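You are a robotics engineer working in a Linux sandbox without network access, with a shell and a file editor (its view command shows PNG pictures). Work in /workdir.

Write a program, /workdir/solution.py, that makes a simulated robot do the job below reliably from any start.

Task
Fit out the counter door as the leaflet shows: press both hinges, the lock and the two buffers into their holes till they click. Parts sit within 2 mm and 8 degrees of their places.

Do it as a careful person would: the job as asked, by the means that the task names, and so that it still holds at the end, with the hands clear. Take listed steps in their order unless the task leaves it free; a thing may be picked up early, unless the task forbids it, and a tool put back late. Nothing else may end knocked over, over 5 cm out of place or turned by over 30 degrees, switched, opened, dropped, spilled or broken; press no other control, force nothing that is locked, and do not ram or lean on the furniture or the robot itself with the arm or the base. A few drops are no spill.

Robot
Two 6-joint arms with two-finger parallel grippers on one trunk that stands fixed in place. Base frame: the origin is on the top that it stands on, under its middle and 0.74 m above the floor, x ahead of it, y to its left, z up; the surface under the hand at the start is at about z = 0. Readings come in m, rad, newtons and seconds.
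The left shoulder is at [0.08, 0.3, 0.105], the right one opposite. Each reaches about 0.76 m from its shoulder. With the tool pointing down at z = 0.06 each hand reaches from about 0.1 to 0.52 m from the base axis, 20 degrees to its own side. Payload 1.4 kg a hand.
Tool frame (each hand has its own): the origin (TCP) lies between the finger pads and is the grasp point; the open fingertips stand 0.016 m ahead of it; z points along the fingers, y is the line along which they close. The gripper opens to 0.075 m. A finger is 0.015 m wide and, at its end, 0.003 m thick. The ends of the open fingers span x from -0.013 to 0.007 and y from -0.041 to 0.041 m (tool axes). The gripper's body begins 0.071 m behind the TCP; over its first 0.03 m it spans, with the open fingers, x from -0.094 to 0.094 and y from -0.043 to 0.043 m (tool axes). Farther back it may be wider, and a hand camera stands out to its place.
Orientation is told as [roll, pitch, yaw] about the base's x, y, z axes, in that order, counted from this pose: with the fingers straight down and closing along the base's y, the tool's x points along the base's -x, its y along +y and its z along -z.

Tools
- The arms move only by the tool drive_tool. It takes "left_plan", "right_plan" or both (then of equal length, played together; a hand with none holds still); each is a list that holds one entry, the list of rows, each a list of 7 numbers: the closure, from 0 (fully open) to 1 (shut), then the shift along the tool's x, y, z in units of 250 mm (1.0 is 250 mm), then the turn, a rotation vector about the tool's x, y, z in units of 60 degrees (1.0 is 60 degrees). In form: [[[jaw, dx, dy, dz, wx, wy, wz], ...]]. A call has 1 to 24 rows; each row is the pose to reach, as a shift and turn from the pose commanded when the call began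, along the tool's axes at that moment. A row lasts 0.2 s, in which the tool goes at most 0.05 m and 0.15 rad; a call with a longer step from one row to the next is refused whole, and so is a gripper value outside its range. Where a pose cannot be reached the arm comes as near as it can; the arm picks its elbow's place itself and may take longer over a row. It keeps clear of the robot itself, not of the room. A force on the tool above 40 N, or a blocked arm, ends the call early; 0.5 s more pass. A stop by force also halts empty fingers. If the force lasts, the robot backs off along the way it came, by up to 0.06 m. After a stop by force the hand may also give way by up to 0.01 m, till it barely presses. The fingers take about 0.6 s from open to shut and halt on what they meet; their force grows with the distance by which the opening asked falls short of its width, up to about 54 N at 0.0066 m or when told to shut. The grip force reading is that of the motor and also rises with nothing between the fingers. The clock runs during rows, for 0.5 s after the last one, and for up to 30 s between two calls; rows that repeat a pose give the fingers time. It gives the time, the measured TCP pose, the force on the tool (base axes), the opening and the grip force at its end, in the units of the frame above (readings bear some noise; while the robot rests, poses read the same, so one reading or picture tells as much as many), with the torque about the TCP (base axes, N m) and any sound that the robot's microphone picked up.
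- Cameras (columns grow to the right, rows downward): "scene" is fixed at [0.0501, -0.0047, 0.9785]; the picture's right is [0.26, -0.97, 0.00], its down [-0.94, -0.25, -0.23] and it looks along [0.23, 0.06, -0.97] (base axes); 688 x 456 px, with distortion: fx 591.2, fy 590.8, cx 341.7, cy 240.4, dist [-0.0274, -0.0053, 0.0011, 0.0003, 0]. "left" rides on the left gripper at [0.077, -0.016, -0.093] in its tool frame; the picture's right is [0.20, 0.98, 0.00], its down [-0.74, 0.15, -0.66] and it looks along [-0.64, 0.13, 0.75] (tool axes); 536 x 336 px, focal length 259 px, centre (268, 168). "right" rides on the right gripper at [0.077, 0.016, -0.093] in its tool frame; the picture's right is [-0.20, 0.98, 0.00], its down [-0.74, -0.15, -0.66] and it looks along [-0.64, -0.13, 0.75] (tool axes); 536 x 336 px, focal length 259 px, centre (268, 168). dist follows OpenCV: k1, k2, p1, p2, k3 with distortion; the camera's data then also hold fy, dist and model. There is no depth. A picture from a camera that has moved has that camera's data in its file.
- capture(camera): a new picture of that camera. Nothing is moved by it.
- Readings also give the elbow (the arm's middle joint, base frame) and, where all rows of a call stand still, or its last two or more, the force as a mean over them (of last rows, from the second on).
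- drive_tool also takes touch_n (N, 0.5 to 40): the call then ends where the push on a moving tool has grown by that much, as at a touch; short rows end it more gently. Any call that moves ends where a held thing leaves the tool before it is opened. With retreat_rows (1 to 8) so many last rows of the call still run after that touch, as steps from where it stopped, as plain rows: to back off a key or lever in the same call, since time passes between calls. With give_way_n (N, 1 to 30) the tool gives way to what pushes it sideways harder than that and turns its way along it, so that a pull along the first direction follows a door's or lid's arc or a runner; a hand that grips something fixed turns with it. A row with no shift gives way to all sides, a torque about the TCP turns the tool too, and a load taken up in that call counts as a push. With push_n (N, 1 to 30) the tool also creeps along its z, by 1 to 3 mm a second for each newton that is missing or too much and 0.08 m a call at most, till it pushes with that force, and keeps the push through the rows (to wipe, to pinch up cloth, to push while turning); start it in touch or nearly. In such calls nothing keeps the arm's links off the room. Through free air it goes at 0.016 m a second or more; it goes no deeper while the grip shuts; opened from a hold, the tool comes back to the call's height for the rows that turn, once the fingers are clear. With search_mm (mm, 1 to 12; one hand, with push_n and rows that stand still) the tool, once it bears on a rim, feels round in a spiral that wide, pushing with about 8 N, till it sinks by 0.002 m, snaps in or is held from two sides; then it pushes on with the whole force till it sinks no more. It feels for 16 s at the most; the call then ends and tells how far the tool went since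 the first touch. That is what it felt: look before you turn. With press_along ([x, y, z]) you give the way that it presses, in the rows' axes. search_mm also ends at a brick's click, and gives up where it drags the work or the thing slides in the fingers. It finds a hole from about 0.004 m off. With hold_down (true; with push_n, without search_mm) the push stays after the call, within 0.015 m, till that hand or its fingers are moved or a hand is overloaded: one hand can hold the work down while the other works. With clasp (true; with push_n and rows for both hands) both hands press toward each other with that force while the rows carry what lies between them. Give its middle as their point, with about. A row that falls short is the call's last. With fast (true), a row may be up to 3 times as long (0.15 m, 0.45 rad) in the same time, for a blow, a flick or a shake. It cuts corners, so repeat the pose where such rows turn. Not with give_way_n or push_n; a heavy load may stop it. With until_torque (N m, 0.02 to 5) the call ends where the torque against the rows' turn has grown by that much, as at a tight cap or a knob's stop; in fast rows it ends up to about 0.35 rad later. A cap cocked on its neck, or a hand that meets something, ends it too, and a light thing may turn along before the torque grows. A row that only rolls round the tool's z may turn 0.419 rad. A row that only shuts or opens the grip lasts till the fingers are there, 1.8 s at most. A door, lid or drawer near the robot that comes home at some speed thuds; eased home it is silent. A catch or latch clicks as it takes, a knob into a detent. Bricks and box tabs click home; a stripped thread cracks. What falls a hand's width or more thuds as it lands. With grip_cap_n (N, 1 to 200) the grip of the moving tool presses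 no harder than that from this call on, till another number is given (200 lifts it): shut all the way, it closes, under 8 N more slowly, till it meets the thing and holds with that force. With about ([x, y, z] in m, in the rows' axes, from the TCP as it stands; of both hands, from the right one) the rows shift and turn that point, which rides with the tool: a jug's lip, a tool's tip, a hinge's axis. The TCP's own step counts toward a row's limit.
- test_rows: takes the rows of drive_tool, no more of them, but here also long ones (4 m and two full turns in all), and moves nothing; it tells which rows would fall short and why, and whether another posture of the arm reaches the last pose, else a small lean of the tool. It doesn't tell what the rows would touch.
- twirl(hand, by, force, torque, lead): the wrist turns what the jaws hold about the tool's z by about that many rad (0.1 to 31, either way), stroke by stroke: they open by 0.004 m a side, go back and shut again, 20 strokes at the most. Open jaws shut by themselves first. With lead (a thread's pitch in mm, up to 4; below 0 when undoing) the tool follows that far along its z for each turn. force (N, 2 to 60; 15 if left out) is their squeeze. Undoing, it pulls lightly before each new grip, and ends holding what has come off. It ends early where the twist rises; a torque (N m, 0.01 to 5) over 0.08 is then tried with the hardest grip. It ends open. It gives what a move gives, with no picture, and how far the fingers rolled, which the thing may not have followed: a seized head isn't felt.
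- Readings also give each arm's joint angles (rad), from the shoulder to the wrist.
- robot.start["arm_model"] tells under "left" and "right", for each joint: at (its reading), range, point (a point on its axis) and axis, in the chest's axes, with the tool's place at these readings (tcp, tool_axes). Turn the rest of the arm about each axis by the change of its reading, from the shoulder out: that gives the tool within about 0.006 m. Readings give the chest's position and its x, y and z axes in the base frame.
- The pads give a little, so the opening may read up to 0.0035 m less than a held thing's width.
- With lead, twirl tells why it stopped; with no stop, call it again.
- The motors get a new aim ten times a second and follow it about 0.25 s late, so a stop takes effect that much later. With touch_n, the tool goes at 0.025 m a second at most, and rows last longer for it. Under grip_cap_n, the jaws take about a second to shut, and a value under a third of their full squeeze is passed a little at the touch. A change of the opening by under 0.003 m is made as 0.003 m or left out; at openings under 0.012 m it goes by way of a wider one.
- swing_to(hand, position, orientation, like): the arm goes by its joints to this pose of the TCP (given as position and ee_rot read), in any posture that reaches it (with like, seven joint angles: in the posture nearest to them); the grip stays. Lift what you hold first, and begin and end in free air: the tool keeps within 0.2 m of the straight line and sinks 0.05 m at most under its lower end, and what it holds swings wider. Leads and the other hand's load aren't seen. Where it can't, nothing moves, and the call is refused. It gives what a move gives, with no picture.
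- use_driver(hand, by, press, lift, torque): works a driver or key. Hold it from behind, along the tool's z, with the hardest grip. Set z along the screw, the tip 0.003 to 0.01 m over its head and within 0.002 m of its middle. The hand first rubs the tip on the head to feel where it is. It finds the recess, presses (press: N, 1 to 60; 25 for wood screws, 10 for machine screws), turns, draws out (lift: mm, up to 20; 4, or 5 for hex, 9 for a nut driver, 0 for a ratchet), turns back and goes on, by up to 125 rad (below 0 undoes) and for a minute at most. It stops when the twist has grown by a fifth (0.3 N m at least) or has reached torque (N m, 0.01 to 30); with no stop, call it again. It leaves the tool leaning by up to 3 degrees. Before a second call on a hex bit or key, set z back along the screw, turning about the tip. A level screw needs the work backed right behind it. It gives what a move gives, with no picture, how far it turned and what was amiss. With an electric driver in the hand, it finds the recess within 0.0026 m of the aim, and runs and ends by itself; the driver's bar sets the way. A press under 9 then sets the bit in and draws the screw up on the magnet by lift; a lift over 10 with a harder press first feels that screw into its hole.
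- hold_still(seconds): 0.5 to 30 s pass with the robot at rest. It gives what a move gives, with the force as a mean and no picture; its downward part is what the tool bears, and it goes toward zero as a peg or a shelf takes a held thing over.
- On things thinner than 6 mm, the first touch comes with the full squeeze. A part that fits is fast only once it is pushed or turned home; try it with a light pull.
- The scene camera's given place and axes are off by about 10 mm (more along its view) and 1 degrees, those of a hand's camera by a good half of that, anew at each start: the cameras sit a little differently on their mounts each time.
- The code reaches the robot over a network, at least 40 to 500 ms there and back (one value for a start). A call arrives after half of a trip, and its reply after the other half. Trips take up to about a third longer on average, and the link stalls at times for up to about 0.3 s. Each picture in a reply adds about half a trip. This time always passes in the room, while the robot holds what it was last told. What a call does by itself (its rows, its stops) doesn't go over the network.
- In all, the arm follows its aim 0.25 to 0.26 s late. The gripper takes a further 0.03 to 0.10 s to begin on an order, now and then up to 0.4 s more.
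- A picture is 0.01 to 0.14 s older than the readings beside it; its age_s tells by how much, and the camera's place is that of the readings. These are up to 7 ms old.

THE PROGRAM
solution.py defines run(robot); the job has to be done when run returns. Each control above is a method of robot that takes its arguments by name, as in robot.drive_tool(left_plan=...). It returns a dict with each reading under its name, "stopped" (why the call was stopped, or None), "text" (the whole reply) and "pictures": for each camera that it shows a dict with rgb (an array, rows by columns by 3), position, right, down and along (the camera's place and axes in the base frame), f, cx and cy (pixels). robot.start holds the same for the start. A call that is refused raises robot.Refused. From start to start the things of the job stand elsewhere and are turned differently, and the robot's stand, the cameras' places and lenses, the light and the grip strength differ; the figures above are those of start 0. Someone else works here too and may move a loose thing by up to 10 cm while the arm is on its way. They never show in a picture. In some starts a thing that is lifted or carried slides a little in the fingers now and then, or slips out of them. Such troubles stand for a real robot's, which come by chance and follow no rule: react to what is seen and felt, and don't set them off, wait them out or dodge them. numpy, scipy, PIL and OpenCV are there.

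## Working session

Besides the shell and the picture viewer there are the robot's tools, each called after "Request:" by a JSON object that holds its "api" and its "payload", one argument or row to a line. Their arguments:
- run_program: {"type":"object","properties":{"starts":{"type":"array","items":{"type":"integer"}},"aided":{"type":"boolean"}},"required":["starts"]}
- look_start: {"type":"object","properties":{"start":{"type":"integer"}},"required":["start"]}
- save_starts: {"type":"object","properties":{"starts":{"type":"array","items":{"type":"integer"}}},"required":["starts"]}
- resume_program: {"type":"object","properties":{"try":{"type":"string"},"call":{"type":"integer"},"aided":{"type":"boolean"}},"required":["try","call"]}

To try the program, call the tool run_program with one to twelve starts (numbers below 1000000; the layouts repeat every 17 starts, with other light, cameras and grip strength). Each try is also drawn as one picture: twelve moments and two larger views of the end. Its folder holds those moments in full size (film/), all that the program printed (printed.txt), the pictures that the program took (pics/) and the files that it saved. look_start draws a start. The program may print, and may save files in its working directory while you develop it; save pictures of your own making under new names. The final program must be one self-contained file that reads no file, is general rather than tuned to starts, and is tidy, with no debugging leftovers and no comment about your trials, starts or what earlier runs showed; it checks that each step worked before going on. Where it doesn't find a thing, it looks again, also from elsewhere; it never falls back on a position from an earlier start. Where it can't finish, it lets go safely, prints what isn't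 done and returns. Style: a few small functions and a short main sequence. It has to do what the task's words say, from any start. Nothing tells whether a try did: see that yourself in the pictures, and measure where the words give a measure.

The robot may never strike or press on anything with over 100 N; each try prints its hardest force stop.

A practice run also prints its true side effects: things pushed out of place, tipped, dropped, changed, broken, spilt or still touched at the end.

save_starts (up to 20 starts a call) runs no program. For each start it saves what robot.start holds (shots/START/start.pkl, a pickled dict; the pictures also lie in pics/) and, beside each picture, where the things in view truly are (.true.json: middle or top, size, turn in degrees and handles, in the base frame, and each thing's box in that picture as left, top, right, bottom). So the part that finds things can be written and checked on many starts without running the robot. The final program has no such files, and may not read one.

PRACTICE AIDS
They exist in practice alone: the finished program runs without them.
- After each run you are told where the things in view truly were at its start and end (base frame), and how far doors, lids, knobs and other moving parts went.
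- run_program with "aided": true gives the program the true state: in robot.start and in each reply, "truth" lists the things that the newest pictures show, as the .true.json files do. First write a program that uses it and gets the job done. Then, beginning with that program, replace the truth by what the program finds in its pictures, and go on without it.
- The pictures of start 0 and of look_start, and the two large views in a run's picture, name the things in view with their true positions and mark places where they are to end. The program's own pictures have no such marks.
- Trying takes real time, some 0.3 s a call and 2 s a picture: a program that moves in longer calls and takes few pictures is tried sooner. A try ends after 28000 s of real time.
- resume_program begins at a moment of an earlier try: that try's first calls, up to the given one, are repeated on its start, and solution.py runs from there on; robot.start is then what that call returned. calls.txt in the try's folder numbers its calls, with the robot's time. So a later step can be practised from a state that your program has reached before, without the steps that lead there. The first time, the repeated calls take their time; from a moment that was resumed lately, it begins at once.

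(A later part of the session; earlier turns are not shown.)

```bash
cd /workdir; cat src/70_plan.py src/75_parts.py
```

```text
# ---------------------------------------------------------------- choosing grips and resting places

Grip = namedtuple("Grip", "hold width cost seats")
HOVER, GRAZE, REGRIP, SPARES = 25 * MM, 2.5 * MM, 6.0, np.array([14, 6]) * MM


def grips(point, width, headings, pad, tilts=span(135, 15), cost=0.0):
    """Tool poses in a part's frame that put a spot (x, z) of the pads on a point of the part."""
    turns = [about(Z, heading * DEG) @ DOWN @ about(Y, tilt * DEG) for heading, tilt in product(headings, tilts)]
    return [Grip(pose(turn, MM * (point - turn @ [pad[0], 0, pad[1]])), width * MM, cost, True) for turn in turns]


def lying(shape, tilts):
    """Poses of a shape tilted about x and y, with its middle over the origin and its lowest point on z = 0."""
    T = pose(Rotation.from_euler("xy", tilts, degrees=True).as_matrix())
    T[:, :3, 3] = -carry(T, shape.centre)[:, 0]
    return raised(T, -carry(T, shape.corners)[..., 2].min(1))


class Kind:
    """A kind of part: its holes in the door, the ways it can be put down or lean, and where fingers fit on it."""

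    def __init__(self, name, shape, holes, rests, leans, holds, presses, headroom, faintest, fair_fit, spins=1):
        self.name, self.shape, self.depth = name, shape, -shape.corners[:, 2].min()
        self.size, self.started = np.ptp(shape.corners, axis=0).max(), 0.36 * self.depth
        self.spots = pose(at=level(np.array(holes), 0))
        self.spins = pose(about(Z, np.arange(spins) * 2 * np.pi / spins))
        self.rests, self.postures = lying(shape, rests), lying(shape, rests + leans)
        self.grips = Grip(*map(np.array, zip(*filter(self.leaves_free, holds))))
        self.presses = Grip(*map(np.array, zip(*presses)))
        self.headroom, self.faintest, self.fair_fit = headroom, faintest, fair_fit

    def leaves_free(self, grip):
        fingers = finger_poses(grip.hold, grip.width + 3 * MM)
        hand = [s for finger, T in fingers for s in placed(T, finger.solids)] + placed(grip.hold, [PALM], 5 * MM)
        tips = np.vstack([carry(T, finger.skin) for finger, T in fingers])
        return min(distance(hand, self.shape.skin).min(), distance(self.shape.solids, tips).min()) > 0.5 * MM


TIPS, SQUARE = (-1, 13.3), (0, 90, 180, 270)
KINDS = [
    Kind("hinge", HINGE, CUPS, [(0, 0), (107, 0), (-92, 0)],
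         [(x, 0) for x in (76, 91, 122, -76, -107)] + [(-92, y) for y in (-45, -30, -15, 15, 30, 45)],
         grips([0, 8.9, 42], 18, SQUARE, (-2, 2)) + grips([0, 8.9, 55], 18, SQUARE, (-2, 2), cost=0.3)
         + grips([0, 8.9, 48], 18, SQUARE, (0, 7), cost=1.0),
         grips([0, -7, 1.8], 34, (90, 270), TIPS, span(20, 10))
         + grips([0, 8.9, 66.9], 0, range(0, 360, 30), TIPS, span(20, 10), cost=3.0),
         headroom=0.1, faintest=0.12, fair_fit=0.45),
    Kind("lock", LOCK, [LOCK_HOLE], [(0, 0), (180, 0), (-90, 0)],
         [(x, 0) for x in (25, -25, 53, -50, -73, 90)] + [(0, y) for y in (25, -25, 50, -50, 73, -73, 90, -90)]
         + [(31, 27), (31, -27), (15, 45), (15, -45)],
         grips([0, 0, 7], 39.4, (90, 270), (-1, 8)) + grips([0, 0, 9], 39.4, (90, 270), (0, 8), cost=0.5)
         + grips([0, -2, 7], 44, (0, 180), (-1, 8), cost=4.0),
         grips([0, 2, 13], 0, range(0, 360, 30), TIPS, span(20, 10)),
         headroom=0.04, faintest=0.2, fair_fit=0.4),
    Kind("buffer", BUFFER, BUFFER_HOLES, [(90, 0), (180, 0)], [(x, 0) for x in (40, 60, 110, 129, 150)],
         grips([0, 0, 6], 15.8, (0,), (-1, 8), span(30, 15))
         + grips([0, 0, 6], 15.8, (0,), (1, 8.7), (35, 39, 45, 60))
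         + grips([0, 0, 7], 15.8, (0,), (-2, 10), (-39, -45, -52, -60))
         + grips([0, 0, 5], 15.8, (0,), (-2, 6.5), (-105, -90, -75, 75, 90, 105))
         + grips([0, 0, 1], 15.8, (0,), (-2, 10), (120, 128, 135))
         + grips([0, 0, 1], 15.8, (0,), (0.5, 9.3), (-135, -142)),
         grips([0, 0, 11.3], 0, range(0, 360, 30), TIPS, span(20, 10)),
         headroom=0.005, faintest=0.25, fair_fit=0.58, spins=24)]


def strain(bench, arm, part, places, holds, openings):
    """What it costs the arm to hold the part, by place, spin, grip and each of the grip's openings."""
    places = places[:, None] @ part.kind.spins
    up = np.einsum("psi,gij->psgj", places[..., 2, :3], holds[:, :3, :3])
    costs = np.full(up.shape[:3] + openings.shape[1:], np.inf)
    place, spin, grip = np.nonzero((np.abs(up[..., 1]) < 0.4) & (up[..., 2] < -0.4))
    tools = places[place, spin] @ holds[grip]
    q = arm.solve(raised(tools, GRAZE))
    free = np.minimum(slack(q), slack(arm.solve(raised(tools, HOVER))) + 0.03)
    place, spin, grip, tools, q, free = (column[free > 0.06] for column in (place, spin, grip, tools, q, free))
    if not len(q):
        return costs
    cramped = 0.1 / free + 3 * ramp(q[:, 2] / DEG, 146, 156) + 3 * ramp(bench.room(arm, q, MAST, 0.03, False), 0.035, 0.01)
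    slanted = 2 * (1 + tools[:, 2, 2]) + 3 * (1 - tools[:, 2, :3] @ unit(WRIST_IN_TOOL)) + 20 * tools[:, 2, 1] ** 2
    stale = sum(2 * np.exp(-4 * ((q - tried) ** 2).sum(1)) for tried in arm.tried)
    for k in range(openings.shape[1]):
        gap = bench.room(arm, q, bench.obstacles(part), openings[grip, k], False)
        cost = cramped + slanted + stale + 0.1 * gravity(q)[:, 1] + 1.5 * k + 3 * ramp(gap, 4.5 * MM, MM)
        costs[place, spin, grip, k] = np.where(gap > MM, cost, np.inf)
    return costs


def fingertips_on(bench, part):
    """The arm, the tool's pose in the part's frame and the opening with which to press on the part."""
    holds, widths, extra, _ = part.kind.presses
    costs = np.array([strain(bench, arm, part, part.pose[None], holds, widths[:, None])[0, 0, :, 0] for arm in bench.arms])
    costs += extra
    if not np.isfinite(costs).any():
        raise Trouble(f"no fingertip reaches the {part.name}")
    hand, k = np.unravel_index(costs.argmin(), costs.shape)
    return bench.arms[hand], holds[k], widths[k]


def odd_grips(bench, part, count=4000):
    """The easiest of many random pinches; they only serve to move a part out of a tight place."""
    points, random = part.shape.at[::3], bench.dice.uniform
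    turns = Rotation.from_euler("ZYX", random([0, -40, -22], [360, 52, 22], (count, 3)), degrees=True).as_matrix() @ DOWN
    spots = part.shape.centre + random(0, 1, (count, 1)) * (bench.dice.choice(points, count) - part.shape.centre)
    holds = pose(part.pose[:3, :3].T @ turns, spots) @ pose(at=-MM * random([-7, 0, 4], [4, 0, 11], (count, 3)))
    local = carry(inv(holds), points)
    between = distance([PAD], local) < 0
    touches = []
    for side in (-1, 1):
        out = np.where(between, side * local[..., 1], -1)
        touching = (out > out.max(1, keepdims=True) - 0.7 * MM)[..., None]
        touches.append((local * touching).sum(1) / touching.sum(1))
    across = touches[1] - touches[0]
    width, skew = across[:, 1] + MM, 1 - unit(across)[:, 1]
    sound = (skew < 0.08) & (distance([PAD], np.array(touches)).max(0) < -2 * MM) & (local[..., 2].min(1) > -0.06)
    sound &= (width > 4 * MM) & (width < OPEN - SPARES[0])
    holds = holds @ pose(at=(touches[0] + touches[1]) / 2 * Y)
    found = Grip(holds[sound], width[sound], 3 + 30 * skew[sound], ~sound[sound])
    costs = [strain(bench, arm, part, part.pose[None], found.hold, found.width[:, None] + SPARES) for arm in bench.arms]
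    best = np.argsort(np.min(costs, (1, 2, 4)) + found.cost)[:, :12].ravel()
    return Grip(*(column[best] for column in found))


class Plan:
    """The cheapest way for a part to its seat, by way of resting places where one grip doesn't do."""

    def __init__(self, bench, part, spot):
        self.bench, self.part, self.seat = bench, part, bench.door.pose @ spot
        self.weigh(part.kind.grips)
        if self.cost > 5 * REGRIP:
            self.weigh(Grip(*map(np.concatenate, zip(self.grips, odd_grips(bench, part)))))

    def weigh(self, choice):
        """Work out what it costs to take the part with each grip, and to go on from there."""
        bench, part, holds, openings = self.bench, self.part, choice.hold, choice.width[:, None] + SPARES
        self.grips, self.rests, self.values = choice, None, None
        self.picks = np.array([strain(bench, arm, part, part.pose[None], holds, openings)[0] for arm in bench.arms])
        self.picks += choice.cost[:, None]
        self.onward = np.array([self.seatings(arm, holds, openings[:, 1:]).min(0) for arm in bench.arms])
        self.onward[:, ~choice.seats] = np.inf
        if self.cost > 2 * REGRIP and np.isfinite(self.picks).any():
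            self.add_rests()

    @property
    def totals(self):
        return self.picks + self.onward[:, None, :, None]

    @property
    def cost(self):
        return self.totals.min()

    def seatings(self, arm, holds, openings):
        """Costs by spin and grip; it costs more if the part only gets started, or the camera comes low."""
        seats = raised(self.seat, np.array([0, self.part.kind.depth - 5.5 * MM]))
        costs = strain(self.bench, arm, self.part, seats, holds, openings)[..., 0]
        return 1.5 * np.minimum(costs[0], costs[1] + 1) + 14 * ramp(unit((holds @ arm.mount)[:, :3, 3])[:, 2], 0.55, 0.15)

    def add_rests(self):
        bench, kind = self.bench, self.part.kind
        yaws = pose(about(Z, np.arange(18) * 20 * DEG), bench.clearings(self.part)[:, None] + MM * Z)
        self.rests = (yaws[:, :, None] @ kind.rests).reshape(-1, 4, 4)
        holding = np.array([strain(bench, arm, self.part, self.rests, self.grips.hold, self.grips.width[:, None] + SPARES[0])
                            for arm in bench.arms]).min((2, 4))
        for _ in range(3):
            self.values = (holding + self.grips.cost + self.onward[:, None]).min((0, 2)) + REGRIP
            self.onward = np.minimum(self.onward, (holding + self.values[:, None]).min(1))

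    def first_grip(self):
        """The arm, the tool's pose in the part's frame and the opening to come with."""
        if not np.isfinite(self.cost):
            raise Trouble(f"no grip reaches the {self.part.name}")
        hand, spin, k, narrow = np.unravel_index(self.totals.argmin(), self.totals.shape)
        self.hold, self.square = self.part.kind.spins[spin] @ self.grips.hold[k], self.grips.seats[k]
        return self.bench.arms[hand], self.hold, self.grips.width[k] + SPARES[narrow]

    def present_grip(self, arm):
        """The grip as planned, unless the part has slid or turned far in the fingers."""
        off = np.abs(untwist(self.hold @ self.part.in_hand)) > spread_of(8, 5)
        return (inv(self.part.in_hand) if off.any() else self.hold)[None], np.array([[arm.width + SPARES[1]]])

    def seat_for(self, arm):
        """The pose in which the arm can seat the part that it holds, or None."""
        costs = self.seatings(arm, *self.present_grip(arm))[:, 0]
        return self.seat @ self.part.kind.spins[costs.argmin()] if self.square and np.isfinite(costs).any() else None

    def rest_for(self, arm):
        """The pose in which the arm had best put down the part that it holds."""
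        if self.rests is None:
            self.add_rests()
        costs = strain(self.bench, arm, self.part, self.rests, *self.present_grip(arm))[:, :, 0, 0] + self.values[:, None]
        if not np.isfinite(costs).any():
            raise Trouble(f"there is no good place for the {self.part.name}")
        rest, spin = np.unravel_index(costs.argmin(), costs.shape)
        return self.rests[rest] @ self.part.kind.spins[spin]
# ---------------------------------------------------------------- finding the parts

FEET = [box([0, y - 0.11, -1], [0.12, y + 0.11, 1]) for y in (-0.3, 0.3)]


class Part(Thing):
    """A part, with its pose in the tool's frame as gripped and as last seen, and the spot of the door that it went to."""

    def __init__(self, kind):
        super().__init__(kind.name, kind.shape, None)
        self.kind, self.grasp, self.in_hand, self.spot = kind, None, None, None
        self.home, self.presses = False, 0


def peaks(bench, kind, views):
    """The likeliest places of a part, going by its colour."""
    evidence = part_maps(bench, views)[KINDS.index(kind)].astype("f4")
    fine, wide = (cv2.GaussianBlur(evidence, (0, 0), share * kind.size / CELL).ravel() for share in (0.2, 0.8))
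    points = CELLS + np.outer(bench.ground(CELLS) + 3 * MM, Z)
    taken = MAST + FEET + bench.leaflet + [solid for part in bench.parts for solid in part.boxes(4 * MM)]
    evidence = (fine - wide) * (distance(taken, points) > 0)
    for part in bench.kin(kind):
        evidence *= norm(points[:, :2] - part.centre[:2], axis=1) > 0.5 * kind.size
    found = []
    while len(found) < 4 and evidence.max() > kind.faintest:
        found.append(points[evidence.argmax()] + 7 * MM * Z)
        log("  peak", kind.name, found[-1], round(evidence.max(), 2))  #dev
        evidence *= norm(points - found[-1], axis=1) > 0.01 + 0.6 * kind.size
    return found


def recognise(bench, kind, views, near):
    """The agreement and the pose of the best fit of a kind of part near a point, however it lies there."""
    reach = 0.008 + 0.3 * kind.size
    around = near * [1, 1, 0] + flat_shifts(reach + 0.01, 5 * MM) + SLAB_TOP / 2 * Z
    postures = [raised(kind.postures, ground) for ground in np.unique(bench.ground(around))]
    holes = [solid for seat in bench.door.pose @ kind.spots for solid in placed(seat, [box([0, 0, -1], [0, 0, 0])], 5 * MM)]
    if distance(holes + [solid for board in bench.boards for solid in board.boxes()], around).min() < 0:
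        postures.append(raised(lying(kind.shape, [(0, 0)]), SLAB_TOP - kind.depth + np.array([0, 3, 6]) * MM))
    yaws = pose(about(Z, np.arange(0, 2 * np.pi, min(0.009 / kind.size, 15 * DEG))), near * [1, 1, 0])
    score, T = best_fit(views, kind.shape, yaws @ np.concatenate(postures)[:, None], flat_shifts(reach, reach / 10),
                        spread_of([4, 4, 8], [4, 4, 1]), bench.blockers(), 2)
    if T[2, 2] > np.cos(3.5 * DEG):
        T = refine(views, kind.shape, righted(T), spread_of([0.1, 0.1, 3], [3, 3, 1]), bench.blockers())
    return score, T


def close_views(bench, near, part):
    """Pictures of a point of a part from close by, and from three sides."""
    arm, q = bench.nearest_arm(near), np.zeros((0, 6))
    with suppress(Trouble):
        bench.park(bench.other(arm))
    for closest in (0.13, 0.17, 0.21, 0.25, 0.3):
        if len(q) < 30:
            q = np.vstack([q, bench.outlooks(arm, near, closest, closest + 0.04, 45, part)])
    eyes = (arm.tool(q, q) @ arm.mount)[:, :3, 3]
    return [bench.look_from(arm, goal) for goal in varied(q, 3, arm.q, unit(eyes - near))]


def inspect(bench, part, near, leniency=0.0):
    """Look closely at a place, and say whether the part is there."""
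    views = close_views(bench, near, part)
    score, T = recognise(bench, part.kind, views, near)
    shown = [agreement([view], part.shape, T, bench.blockers(), 2) for view in views]
    known = any(norm(carry(T, part.shape.centre) - other.centre) < 0.3 * part.kind.size for other in bench.kin(part.kind))
    log("  inspect", part.name, carry(T, part.shape.centre)[0], "tilt %.0f" % (np.arccos(T[2, 2]) / DEG), round(score, 2), np.array(shown).T.ravel(), fit=(views, part.shape, T, bench.blockers()))  #dev
    if known or score < part.kind.fair_fit - leniency or any(share < 0.2 and count > 30 for share, count in shown):
        return False
    part.pose = T
    bench.parts.append(part)
    return True


def search(bench, part, views, last=None):
    """Look for a part in the views at hand, then round its likeliest place, then farther and farther out."""
    rounds = [0.13], [0.22], [0.22, *bench.boards], bench.arms, bench.arms, []
    for areas, leniency in zip(rounds, np.linspace(0, 0.1, len(rounds))):
        for near in peaks(bench, part.kind, views):
            if inspect(bench, part, near, leniency):
                return
            last = near if last is None else last
        first = len(bench.views)
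        for area in areas:
            if isinstance(area, Arm):
                bench.scan(area, workspace(area), 8, 0.24, 0.36)
            elif isinstance(area, Thing):
                bench.scan(bench.nearest_arm(area.centre), round_about(area.pose, 0.15, 0.18), 5, 0.22, 0.33)
            elif last is not None:
                bench.scan(bench.nearest_arm(last), round_about(pose(at=last), area, area), 4, 0.22, 0.33)
        views = bench.views[first:]
    raise Lost(f"a {part.name} was not found")


def find_parts(bench):
    """Find the tallest parts first, so that the hands may come lower for the others."""
    views = list(bench.views)
    for kind in KINDS:
        bench.headroom = kind.headroom
        while len(bench.kin(kind)) < len(kind.spots):
            search(bench, Part(kind), views)
    bench.headroom = 0.0


def find_again(bench, part):
    """Find a part that has been let go of, or that is not where it was."""
    last = part.centre * [1, 1, 0]
    last[2] = bench.ground(last[None])[0] + 0.01
    bench.parts.remove(part)
    bench.headroom = part.kind.headroom
    if not inspect(bench, part, last):
        search(bench, part, [], last)
    bench.headroom = 0.0
```

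```bash
cd /workdir; cat src/60_survey.py src/62_find.py src/65_survey.py; cat dev/wrap.py dev/lib.py
```

```text
# ---------------------------------------------------------------- the survey: slabs, leaflet and the arms' own errors

Sighting = namedtuple("Sighting", "view slab relative firmness")
FLAT = spread_of([0.01, 0.01, 10], [30, 30, 0.01])


def spun(T, angles):
    """The pose turned about the upright through its origin."""
    return pose(about(Z, angles) @ T[:3, :3], T[:3, 3])


def flat_shifts(reach, step):
    return lattice(span(reach, step), span(reach, step), [0])


def register(view, slab, reach, flips=(0,)):
    """Where a slab seems to lie in one view whose camera is only roughly known, and how well it fits."""
    turns = lattice(np.array(flips), span(9 * DEG, 3 * DEG)).sum(1)
    rough = sweep([view], slab.shape, spun(slab.pose, turns), flat_shifts(reach, 4 * MM), spread=4, keep=3)
    fits = [refine([view], slab.shape, T, spread_of(4, 20), reaches=(9, 6, 4, 3, 2, 1.5)) for T in rough]
    return max(((agreement([view], slab.shape, T)[0], T) for T in fits), key=lambda fit: fit[0])


def sighting(view, slab, T, blockers=()):
    """A slab's fitted pose as seen from the camera, with how firmly the picture fixes each part of it."""
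    rows = pull(view, view.match(view.edges(slab.shape, T, blockers), 1.5), T, T, 1.5)[:, :6]
    return Sighting(view, slab, inv(view.camera) @ T, np.linalg.qr(rows, mode="r") * np.sqrt(200 / (len(rows) + 60)))


def adjust(bench, sightings):
    """Find the arms' errors and the slabs' places that best explain the sightings."""
    slabs, were = bench.slabs, np.array([slab.pose for slab in bench.slabs])
    groups = [(arm, [s for s in sightings if s.view.arm is arm]) for arm in bench.arms]
    groups = [(arm, *map(np.array, zip(*[(s.view.q, s.view.aim, s.relative, s.firmness, slabs.index(s.slab))
                                         for s in own]))) for arm, own in groups if own]

    def misses(x):
        out, places = [x], were @ twist(FLAT * np.pad(x[50:].reshape(-1, 3), ((0, 0), (2, 1))))
        for arm, errors in zip(bench.arms, x[:50].reshape(2, 25)):
            arm.set_errors(errors)
        for slab, T in zip(slabs, places):
            slab.pose = T
        for arm, q, aim, relative, firmness, which in groups:
            miss = (firmness @ untwist(inv(arm.tool(q, aim) @ arm.mount @ relative) @ places[which])[..., None])[..., 0]
            size = norm(miss, axis=1, keepdims=True) / 3 + 1e-9
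            out.append((miss * np.sqrt(np.log1p(size ** 2)) / size).ravel())
        return np.concatenate(out)

    x = np.r_[np.ravel([arm.errors for arm in bench.arms]), np.zeros(3 * len(slabs))]
    misses(least_squares(misses, x, max_nfev=25).x)
    for view in bench.views:
        view.camera = view.arm.tool(view.q, view.aim) @ view.arm.mount
# ---------------------------------------------------------------- finding things by their colours

CELL = 4 * MM
ROWS, COLUMNS = np.arange(-0.06, 0.76, CELL), span(0.6, CELL)
CELLS = lattice(ROWS, COLUMNS, [0])
TO_HUES = np.array([[1 / 3, 1, 1], [1 / 3, 0, -1], [1 / 3, -1, 0]])
HUES = {"table": [0, 0, 0], "door": [0.6, 0.32, 0.16], "board": [0.27, 0.74, 0.33], "paper": [0.55, 0.14, 0.08]}


def hues(view, points, blockers=()):
    """Brightness, red over blue and red over green at some points, as logarithms; nan where they don't show."""
    out, shown = np.full((len(points), 3), np.nan), np.flatnonzero(view.inside(view.project(points), 4))
    shown = shown[view.sees(points[shown], blockers)]
    column, row = np.rint(view.project(points[shown])).astype(int).T
    out[shown] = np.log(cv2.GaussianBlur(view.rgb, (0, 0), 1)[row, column] + 8.0) @ TO_HUES
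    return out


def table_hue(colours):
    """The table has the coolest colours near the robot."""
    sample = colours[np.isfinite(colours[:, 0]) & (np.abs(CELLS[:, :2] - [0.3, 0]) < [0.3, 0.5]).all(1)]
    return np.median(sample[sample[:, 1] <= np.percentile(sample[:, 1], 20)], 0) if len(sample) > 300 else np.nan


def material_maps(views):
    """For each material, how surely each cell of the bench shows it."""
    votes, count = np.zeros((len(CELLS), len(HUES))), np.full(len(CELLS), 0.3)
    for view in views:
        colours = hues(view, CELLS + 12 * MM * Z)
        colours -= table_hue(colours)
        seen = np.isfinite(colours[:, 0])
        like = np.exp(-(((colours[seen, None] - list(HUES.values())) / [0.35, 0.16, 0.1]) ** 2).sum(2))
        votes[seen] += like / (like.sum(1, keepdims=True) + 0.03)
        count[seen] += 1
    maps = (votes + 0.06) / count[:, None]
    return dict(zip(HUES, maps.T.reshape(len(HUES), len(ROWS), -1).astype("f4")))


def ramp(value, low, high):
    return np.clip((value - low) / (high - low), 0, 1)


def part_maps(bench, views):
    """For steel, brass and black rubber, how much the views agree that there is some just above each cell."""
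    slabs = [box for slab in bench.slabs for box in slab.boxes()]
    points = CELLS + np.outer(bench.ground(CELLS) + 6 * MM, Z)
    votes, count = np.zeros((len(CELLS), 3)), np.full(len(CELLS), 0.25)
    for view in views:
        colours = hues(view, points, slabs + bench.leaflet)
        colours -= table_hue(colours)
        seen = np.flatnonzero(np.isfinite(colours[:, 0]))
        (bright, warm, red), sight = colours[seen].T, points[seen] - view.eye
        on_wood = crosses(placed(np.eye(4), slabs, -3 * MM), points[seen], view.eye - sight / sight[:, 2:] * view.eye[2])
        steel = ramp(warm, 0.24, 0.12) * np.maximum(ramp(bright, 0.12, 0.35), on_wood * ramp(bright, -0.7, -0.3))
        weight = -unit(sight)[:, 2] / (1 + (norm(sight, axis=1) / 0.4) ** 4)
        votes[seen] += np.c_[steel, ramp(warm - 2.6 * red, 0.05, 0.25), ramp(bright, -0.35, -0.7)] * weight[:, None]
        count[seen] += weight
    return (votes / count[:, None]).T.reshape(3, len(ROWS), -1)


def find_oblongs(inside, around, size, rim, yaws, count):
    """Poses of the oblongs that the one map fills best while the other map fills a rim (x, front, back) round them."""
    half = np.array(size) / 2
    reach = span(norm(half) + max(rim), CELL)
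    scores = []
    for yaw in yaws:
        x, y, _ = (lattice(reach, reach, [0]) @ about(Z, yaw)).T.reshape(3, len(reach), -1)
        core = (np.abs(x) < half[0]) & (np.abs(y) < half[1])
        ring = (np.abs(x) < half[0] + rim[0]) & (y > -half[1] - rim[1]) & (y < half[1] + rim[2]) & ~core
        filled, rimmed = (cv2.filter2D(image, -1, mask / mask.sum(), borderType=cv2.BORDER_CONSTANT)
                          for image, mask in ((inside, core), (around, ring)))
        scores.append((filled * rimmed).ravel())
    best, turn, found = np.max(scores, 0), np.argmax(scores, 0), []
    for _ in range(count):
        cell = best.argmax()
        found.append((best[cell], pose(about(Z, yaws[turn[cell]]), CELLS[cell])))
        best = best * (norm(CELLS - CELLS[cell], axis=1) > min(size))
    return found


def leaflet_solid(foot, margin):
    """The leaflet on its stand, from the middle of its lower edge."""
    side = ((-0.003, 0), (0.15, 0.265), (0.195, 0.265), (0.195, 0))
    return placed(foot, [hull(np.array([[x, y, z] for x in (-0.21, 0.21) for y, z in side]))], margin)


def find_leaflet(maps):
    score, T = find_oblongs(maps["paper"], maps["table"], (0.43, 0.04), (0.03, 0.02, 0),
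                            span(80 * DEG, 2 * DEG) - 90 * DEG, 1)[0]
    return score, T @ pose(at=-0.02 * Y)
def workspace(arm):
    return lattice(np.arange(0.1, 0.5, 0.04), arm.side * np.arange(-0.08, 0.4, 0.04), [0.02])


def round_about(T, reach_x, reach_y):
    return carry(T, lattice(span(reach_x, reach_x / 5), span(reach_y, reach_y / 6), [0])) * [1, 1, 0] + 0.02 * Z


def find_door(bench):
    """Find the door by its colour, then fit it in views from all round, which calibrates the arms."""
    scene = bench.overview()
    for _ in range(3):
        for arm in bench.arms:
            bench.scan(arm, workspace(arm), 3, 0.3, 0.42)
        wood = material_maps([scene] + bench.views)["door"]
        score, T = find_oblongs(wood, 1 - wood, (0.32, 0.2), (0.02,) * 3, np.arange(0, 180, 4) * DEG, 1)[0]
        if score < 0.35:
            continue
        bench.door = door = Thing("door", DOOR, raised(T, SLAB_TOP))
        views = []
        for arm in bench.arms[::-1]:
            bench.park(bench.other(arm))
            q = bench.outlooks(arm, door.pose[:3, 3], 0.22, 0.36, 45)
            views += [bench.look_from(arm, goal) for goal in varied(q, 6, arm.q, q * [1, 1, 1, 1, 1, 0.5])]
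        fits = [(view, *register(view, door, 0.05, (0, np.pi))) for view in views]
        if sum(score * (T[:3, 0] @ door.pose[:3, 0]) for _, score, T in fits) < 0:
            door.pose = spun(door.pose, np.pi)
        seen = [sighting(view, door, T) for view, score, T in fits if score > 0.5 and T[:3, 0] @ door.pose[:3, 0] > 0]
        if all(sum(s.view.arm is arm for s in seen) >= 3 for arm in bench.arms):
            return adjust(bench, seen)
    raise Lost("the door was not found")


def find_boards(bench):
    """Find the leaflet and the parts boards, and look all round the boards."""
    maps = material_maps(bench.views)
    score, foot = find_leaflet(maps)
    if score > 0.35:
        bench.leaflet = leaflet_solid(foot, 0.012)
    rough = find_oblongs(maps["board"] ** 2, np.sqrt(maps["table"] + maps["door"]), (0.125, 0.18), (0.025,) * 3,
                         np.arange(0, 180, 5) * DEG, 2)
    bench.boards = [Thing("board", BOARD, raised(T, SLAB_TOP)) for _, T in rough]
    for board in bench.boards:
        bench.scan(bench.nearest_arm(board.centre), round_about(board.pose, 0.13, 0.16), 4, 0.22, 0.33)
        board.pose = best_fit(bench.views, BOARD, [spun(board.pose, span(12 * DEG, 3 * DEG))],
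                              flat_shifts(0.036, 3 * MM), FLAT, (), 4)[1]
    recalibrate(bench)
    bench.boards = [board for board in bench.boards if agreement(bench.views, BOARD, board.pose, play=2)[0] > 0.4]


def recalibrate(bench):
    for reaches in ((10, 6, 4, 2, 1.5), (4, 2, 1.5)):
        fits = [(view, slab, refine([view], slab.shape, slab.pose, spread_of(2, 8), reaches=reaches))
                for view, slab in product(bench.views, bench.slabs)]
        adjust(bench, [sighting(view, slab, T) for view, slab, T in fits
                       if (np.array(agreement([view], slab.shape, T)) > [0.5, 40]).all()])


def survey(bench):
    """Look the bench over from scratch; only the parts that are home in the door stay known."""
    bench.views, bench.boards, bench.headroom = [], [], KINDS[0].headroom
    bench.parts = [part for part in bench.parts if part.home]
    for arm in bench.arms:
        arm.sync()
        arm.follow([np.r_[arm.q[0], -0.45, 1.15, 1.35, 0, 0]])
    bench.leaflet = [solid for bearing in span(60 * DEG, 20 * DEG)
                     for solid in leaflet_solid(pose(about(Z, bearing - 90 * DEG)) @ pose(at=0.39 * Y), 0)]
    for arm in bench.arms:
        bench.park(arm)
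    find_door(bench)
    find_boards(bench)
    for part in bench.parts:
        part.pose = bench.door.pose @ part.spot
# ======== dev wrapper
import pickle, sys, time, traceback
NOTES, CALLS, LINES, BENCH, LIMIT = [], [], [], [], 1000
def note(**kw): NOTES.append(dict(kw, call=len(CALLS)))
def said(arm):
    r = [c[2] for c in CALLS if c[0] == 'drive_tool'][-1]
    return 'F%s ' % r[arm.hand + '_ft_force'] + ' | '.join(l[:150] for l in r['text'].split('\n') if not l.startswith(('left', 'right', 'chest', 'clock')))
def _fmt(x):
    if isinstance(x, np.ndarray) and x.size: return str(x.round(3) if np.abs(x).max() < 0.9 else x.round(1))
    return str(x)
def log(*a, fit=None):
    s = '%d t%.0f ' % (len(CALLS), TAP.clock) + ' '.join(map(_fmt, a))
    LINES.append(s)
    if fit:
        views, shape, T, blockers = fit
        note(text=s, marks=[(v.n, v.edges(shape, T, blockers).pixel, v.project(carry(T, shape.centre))[0]) for v in views])
_snap = Bench.snap
def snap(self, arm):
    v = _snap(self, arm); v.n = len(CALLS) - 1; BENCH[:] = [self]
    return v
Bench.snap = snap
_print = print
def print(*a): log(*a); _print(*a)
def save_bench(bench, name='bench.pkl'):
    d = dict(views=[dict(v.__dict__, arm=v.arm.hand, rgb=None) for v in bench.views], door=bench.door.pose, boards=[b.pose for b in bench.boards], leaflet=bench.leaflet,
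             arms=[{k: v for k, v in a.__dict__.items() if k not in ('robot', 'load', 'reply')} for a in bench.arms], parts=[(p.name, p.pose, p.home, p.spot) for p in bench.parts])
    pickle.dump(d, open(name, 'wb'))
_next_plan = next_plan
def next_plan(bench, kind):
    save_bench(bench, 'bench%d.pkl' % len(CALLS)); log('plan', kind.name)
    return _next_plan(bench, kind)
class Tap:
    def __init__(s, robot): s.r = robot; s.start = robot.start; s.Refused = robot.Refused; s.clock = 0
    def __getattr__(s, name):
        def call(**kw):
            if len(CALLS) > LIMIT: raise SystemError('call limit')
            try: out = getattr(s.r, name)(**kw)
            except s.r.Refused as e:
                CALLS.append((name, kw, {'refused': str(e)})); print('REFUSED', name, str(e)[:200]); raise
            keep = dict(out)
            keep['pictures'] = {k: dict(p, rgb=cv2.imencode('.png', p['rgb'])[1]) for k, p in (out.get('pictures') or {}).items()}
            CALLS.append((name, kw, keep)); s.clock = out.get('clock', s.clock)
            if out.get('stopped') or out.get('heard'): log('    !', out.get('stopped') or '', out.get('heard') or '')
            return out
        return call
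_run = run
def run(robot):
    global TAP
    np.set_printoptions(precision=3, suppress=True, linewidth=200)
    t = time.process_time(); TAP = tap = Tap(robot)
    try: _run(tap)
    except Exception: print(str(sys.exc_info()[1]) if sys.exc_info()[0] is SystemError else traceback.format_exc()[-1000:])
    finally:
        pickle.dump(dict(start=robot.start, calls=CALLS, notes=NOTES), open('log.pkl', 'wb'))
        print('cpu %.0f s, pictures %d' % (time.process_time() - t, sum(c[0] == 'capture' for c in CALLS)))
        open('log.txt', 'w').write('\n'.join(LINES) + '\n')
import glob,pickle,json,time,sys
for _f in sorted(glob.glob('/workdir/src/[0-9]*.py')):
    exec(compile(open(_f).read(),_f,'exec'))
from mont import load,montage
np.set_printoptions(precision=2,suppress=True,linewidth=200)
def draw(view,items,scale=3,centre=None,half=70,gamma=0.7):
    im=(255*(view.rgb[:,:,::-1]/255.)**gamma).astype('u1')
    o=np.zeros(2)
    if centre is not None:
        c=view.project(np.array(centre,float).reshape(1,3))[0].round().astype(int); o=c-half
        im=cv2.warpAffine(im,np.array([[1,0,-o[0]],[0,1,-o[1]]],float),(2*half,2*half))
    im=cv2.resize(im,None,fx=scale,fy=scale,interpolation=cv2.INTER_CUBIC)
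    for k,(shape,T,bl) in enumerate(items):
        for p in view.edges(shape,T,bl).pixel:
            cv2.circle(im,tuple((((p-o+.5)*scale-.5)*16).astype(int)),12,[(0,255,0),(0,0,255),(255,0,0),(255,0,255),(255,255,0)][k%5],-1,16,4)
    return im
def text(im,s): cv2.putText(im,s,(3,14),0,.5,(0,0,0),3); cv2.putText(im,s,(3,14),0,.5,(0,255,255),1); return im
exec(open('/workdir/dev/truthworld.py').read())
class Fake:
    class Refused(Exception): pass
def getlog(run,start=None):
    f=glob.glob(f'/workdir/runs/{int(run):03d}_start{"*" if start is None else start}/log.pkl')[0]
    L=pickle.load(open(f,'rb'))
    for c in L['calls']:
        for p in c[2].get('pictures',{}).values(): p['rgb']=cv2.imdecode(p['rgb'],1)
    return L
class Replay(Fake):
    def __init__(s,L): s.L=L; s.start=L['start']; s.n=0
    def __getattr__(s,name):
        def call(**kw):
            if s.n>=len(s.L['calls']): raise EOFError
            c=s.L['calls'][s.n]; s.n+=1
            assert c[0]==name,(s.n,c[0],name)
            if 'refused' in c[2]: raise s.Refused(c[2]['refused'])
            return c[2]
        return call
def views_of(L):
    """bench + all hand views of a log (uncalibrated)"""
    r=Replay(L); b=Bench(r); V=[]; b.scene=[]; last={}
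    for n,(name,kw,out) in enumerate(L['calls']):
        if name=='capture':
            if kw['camera']=='scene': r.n=n; b.scene.append(b.overview()); continue
            arm=b.arms[kw['camera']=='right']; r.n=n; v=b.snap(arm); v.n=n; v.q_read=getattr(arm,'q_read',arm.q); v.last=last.get(arm.hand); V.append(v)
        elif 'left_position' in out:
            for arm in b.arms:
                q=arm.q; arm.read(out); arm.q_read=arm.q
                if name=='swing_to' and kw['hand']==arm.hand: arm.aim=angles_for(inv(arm.plain_foot)@pose(Rotation.from_euler('xyz',kw['orientation']).as_matrix()@DOWN,kw['position']))
                if arm.hand+'_plan' in kw:
                    row=np.array(kw[arm.hand+'_plan'][0][-1]); arm.opening=OPEN*(1-row[0])
                    arm.aim=arm.q if out['stopped'] else angles_for(inv(arm.plain_foot)@arm.plain(arm.aim)@twist(np.r_[row[4:]*60*DEG,row[1:4]*.25]))
                if arm.hand+'_plan' in kw: last[arm.hand]=arm.q-q
    return b,V
def plot(series,title='',size=(300,260),line=False):
    im=np.full((size[1],size[0],3),255,'u1'); A=np.vstack([np.c_[x,y] for x,y in series]); lo,hi=A.min(0),A.max(0); hi=hi+1e-9
    f=lambda p:((p-lo)/(hi-lo)*[size[0]-40,-(size[1]-50)]+[20,size[1]-22]).astype(int)
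    o=f(np.zeros(2)); cv2.line(im,(int(np.clip(o[0],-9,9999)),0),(int(np.clip(o[0],-9,9999)),size[1]),(200,)*3); cv2.line(im,(0,int(np.clip(o[1],-9,9999))),(size[0],int(np.clip(o[1],-9,9999))),(200,)*3)
    for k,(x,y) in enumerate(series):
        c=[(0,0,255),(0,160,0),(255,0,0),(200,0,200),(0,160,200),(160,160,0)][k%6]; P=f(np.c_[x,y])
        for p in P: cv2.circle(im,tuple(map(int,p)),2,c,-1)
        if line: cv2.polylines(im,[P.astype('i4')],False,c)
    cv2.putText(im,title+' y %.2f..%.2f'%(lo[1],hi[1]),(3,12),0,.42,0); cv2.putText(im,'x %.2f..%.2f'%(lo[0],hi[0]),(3,size[1]-4),0,.42,0); cv2.rectangle(im,(0,0),(size[0]-1,size[1]-1),0)
    return im
def load_bench(run,start,n=None,pics=True):
    D=f'/workdir/runs/{int(run):03d}_start{start}'; L=pickle.load(open(D+'/log.pkl','rb'))
    ns=sorted(int(f.split('bench')[-1][:-4]) for f in glob.glob(D+'/bench*.pkl')); n=ns[0] if n is None else max(k for k in ns if k<=n)
    d=pickle.load(open(f'{D}/bench{n}.pkl','rb'))
    r=Fake(); r.start=L['start']; b=Bench(r); b.door=Thing('door',DOOR,d['door']); b.boards=[Thing('board',BOARD,T) for T in d['boards']]; b.leaflet=d['leaflet']; b.headroom=0.; b.L=L
    for a,e in zip(b.arms,d['arms']): a.__dict__.update(e)
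    for e in d['views'] if pics else ():
        v=View.__new__(View); v.__dict__.update(e,arm=b.arms[e['arm']=='right'],rgb=cv2.imdecode(list(L['calls'][e['n']][2]['pictures'].values())[0]['rgb'],1)); b.views.append(v)
    b.parts=[mkpart(*p) for p in d['parts']]
    return b
def view_at(b,n):
    C=b.L['calls']
    while C[n][0]!='capture': n-=1
    arm=b.arms[C[n][1]['camera']=='right']; k=n
    while 'left_position' not in C[k][2]: k-=1
    arm.read(C[k][2]); arm.aim=arm.q; p=list(C[n][2]['pictures'].values())[0]; p=dict(p,rgb=cv2.imdecode(p['rgb'],1))
    b.robot.capture=lambda camera:{'pictures':{camera:p}}
    v=b.snap(arm); v.n=n; return v
def mkpart(name,T,home=False,spot=None):
    p=Part([k for k in KINDS if k.name==name][0]); p.pose,p.home,p.spot=T,home,spot; return p
def log(*a,fit=None): pass
```

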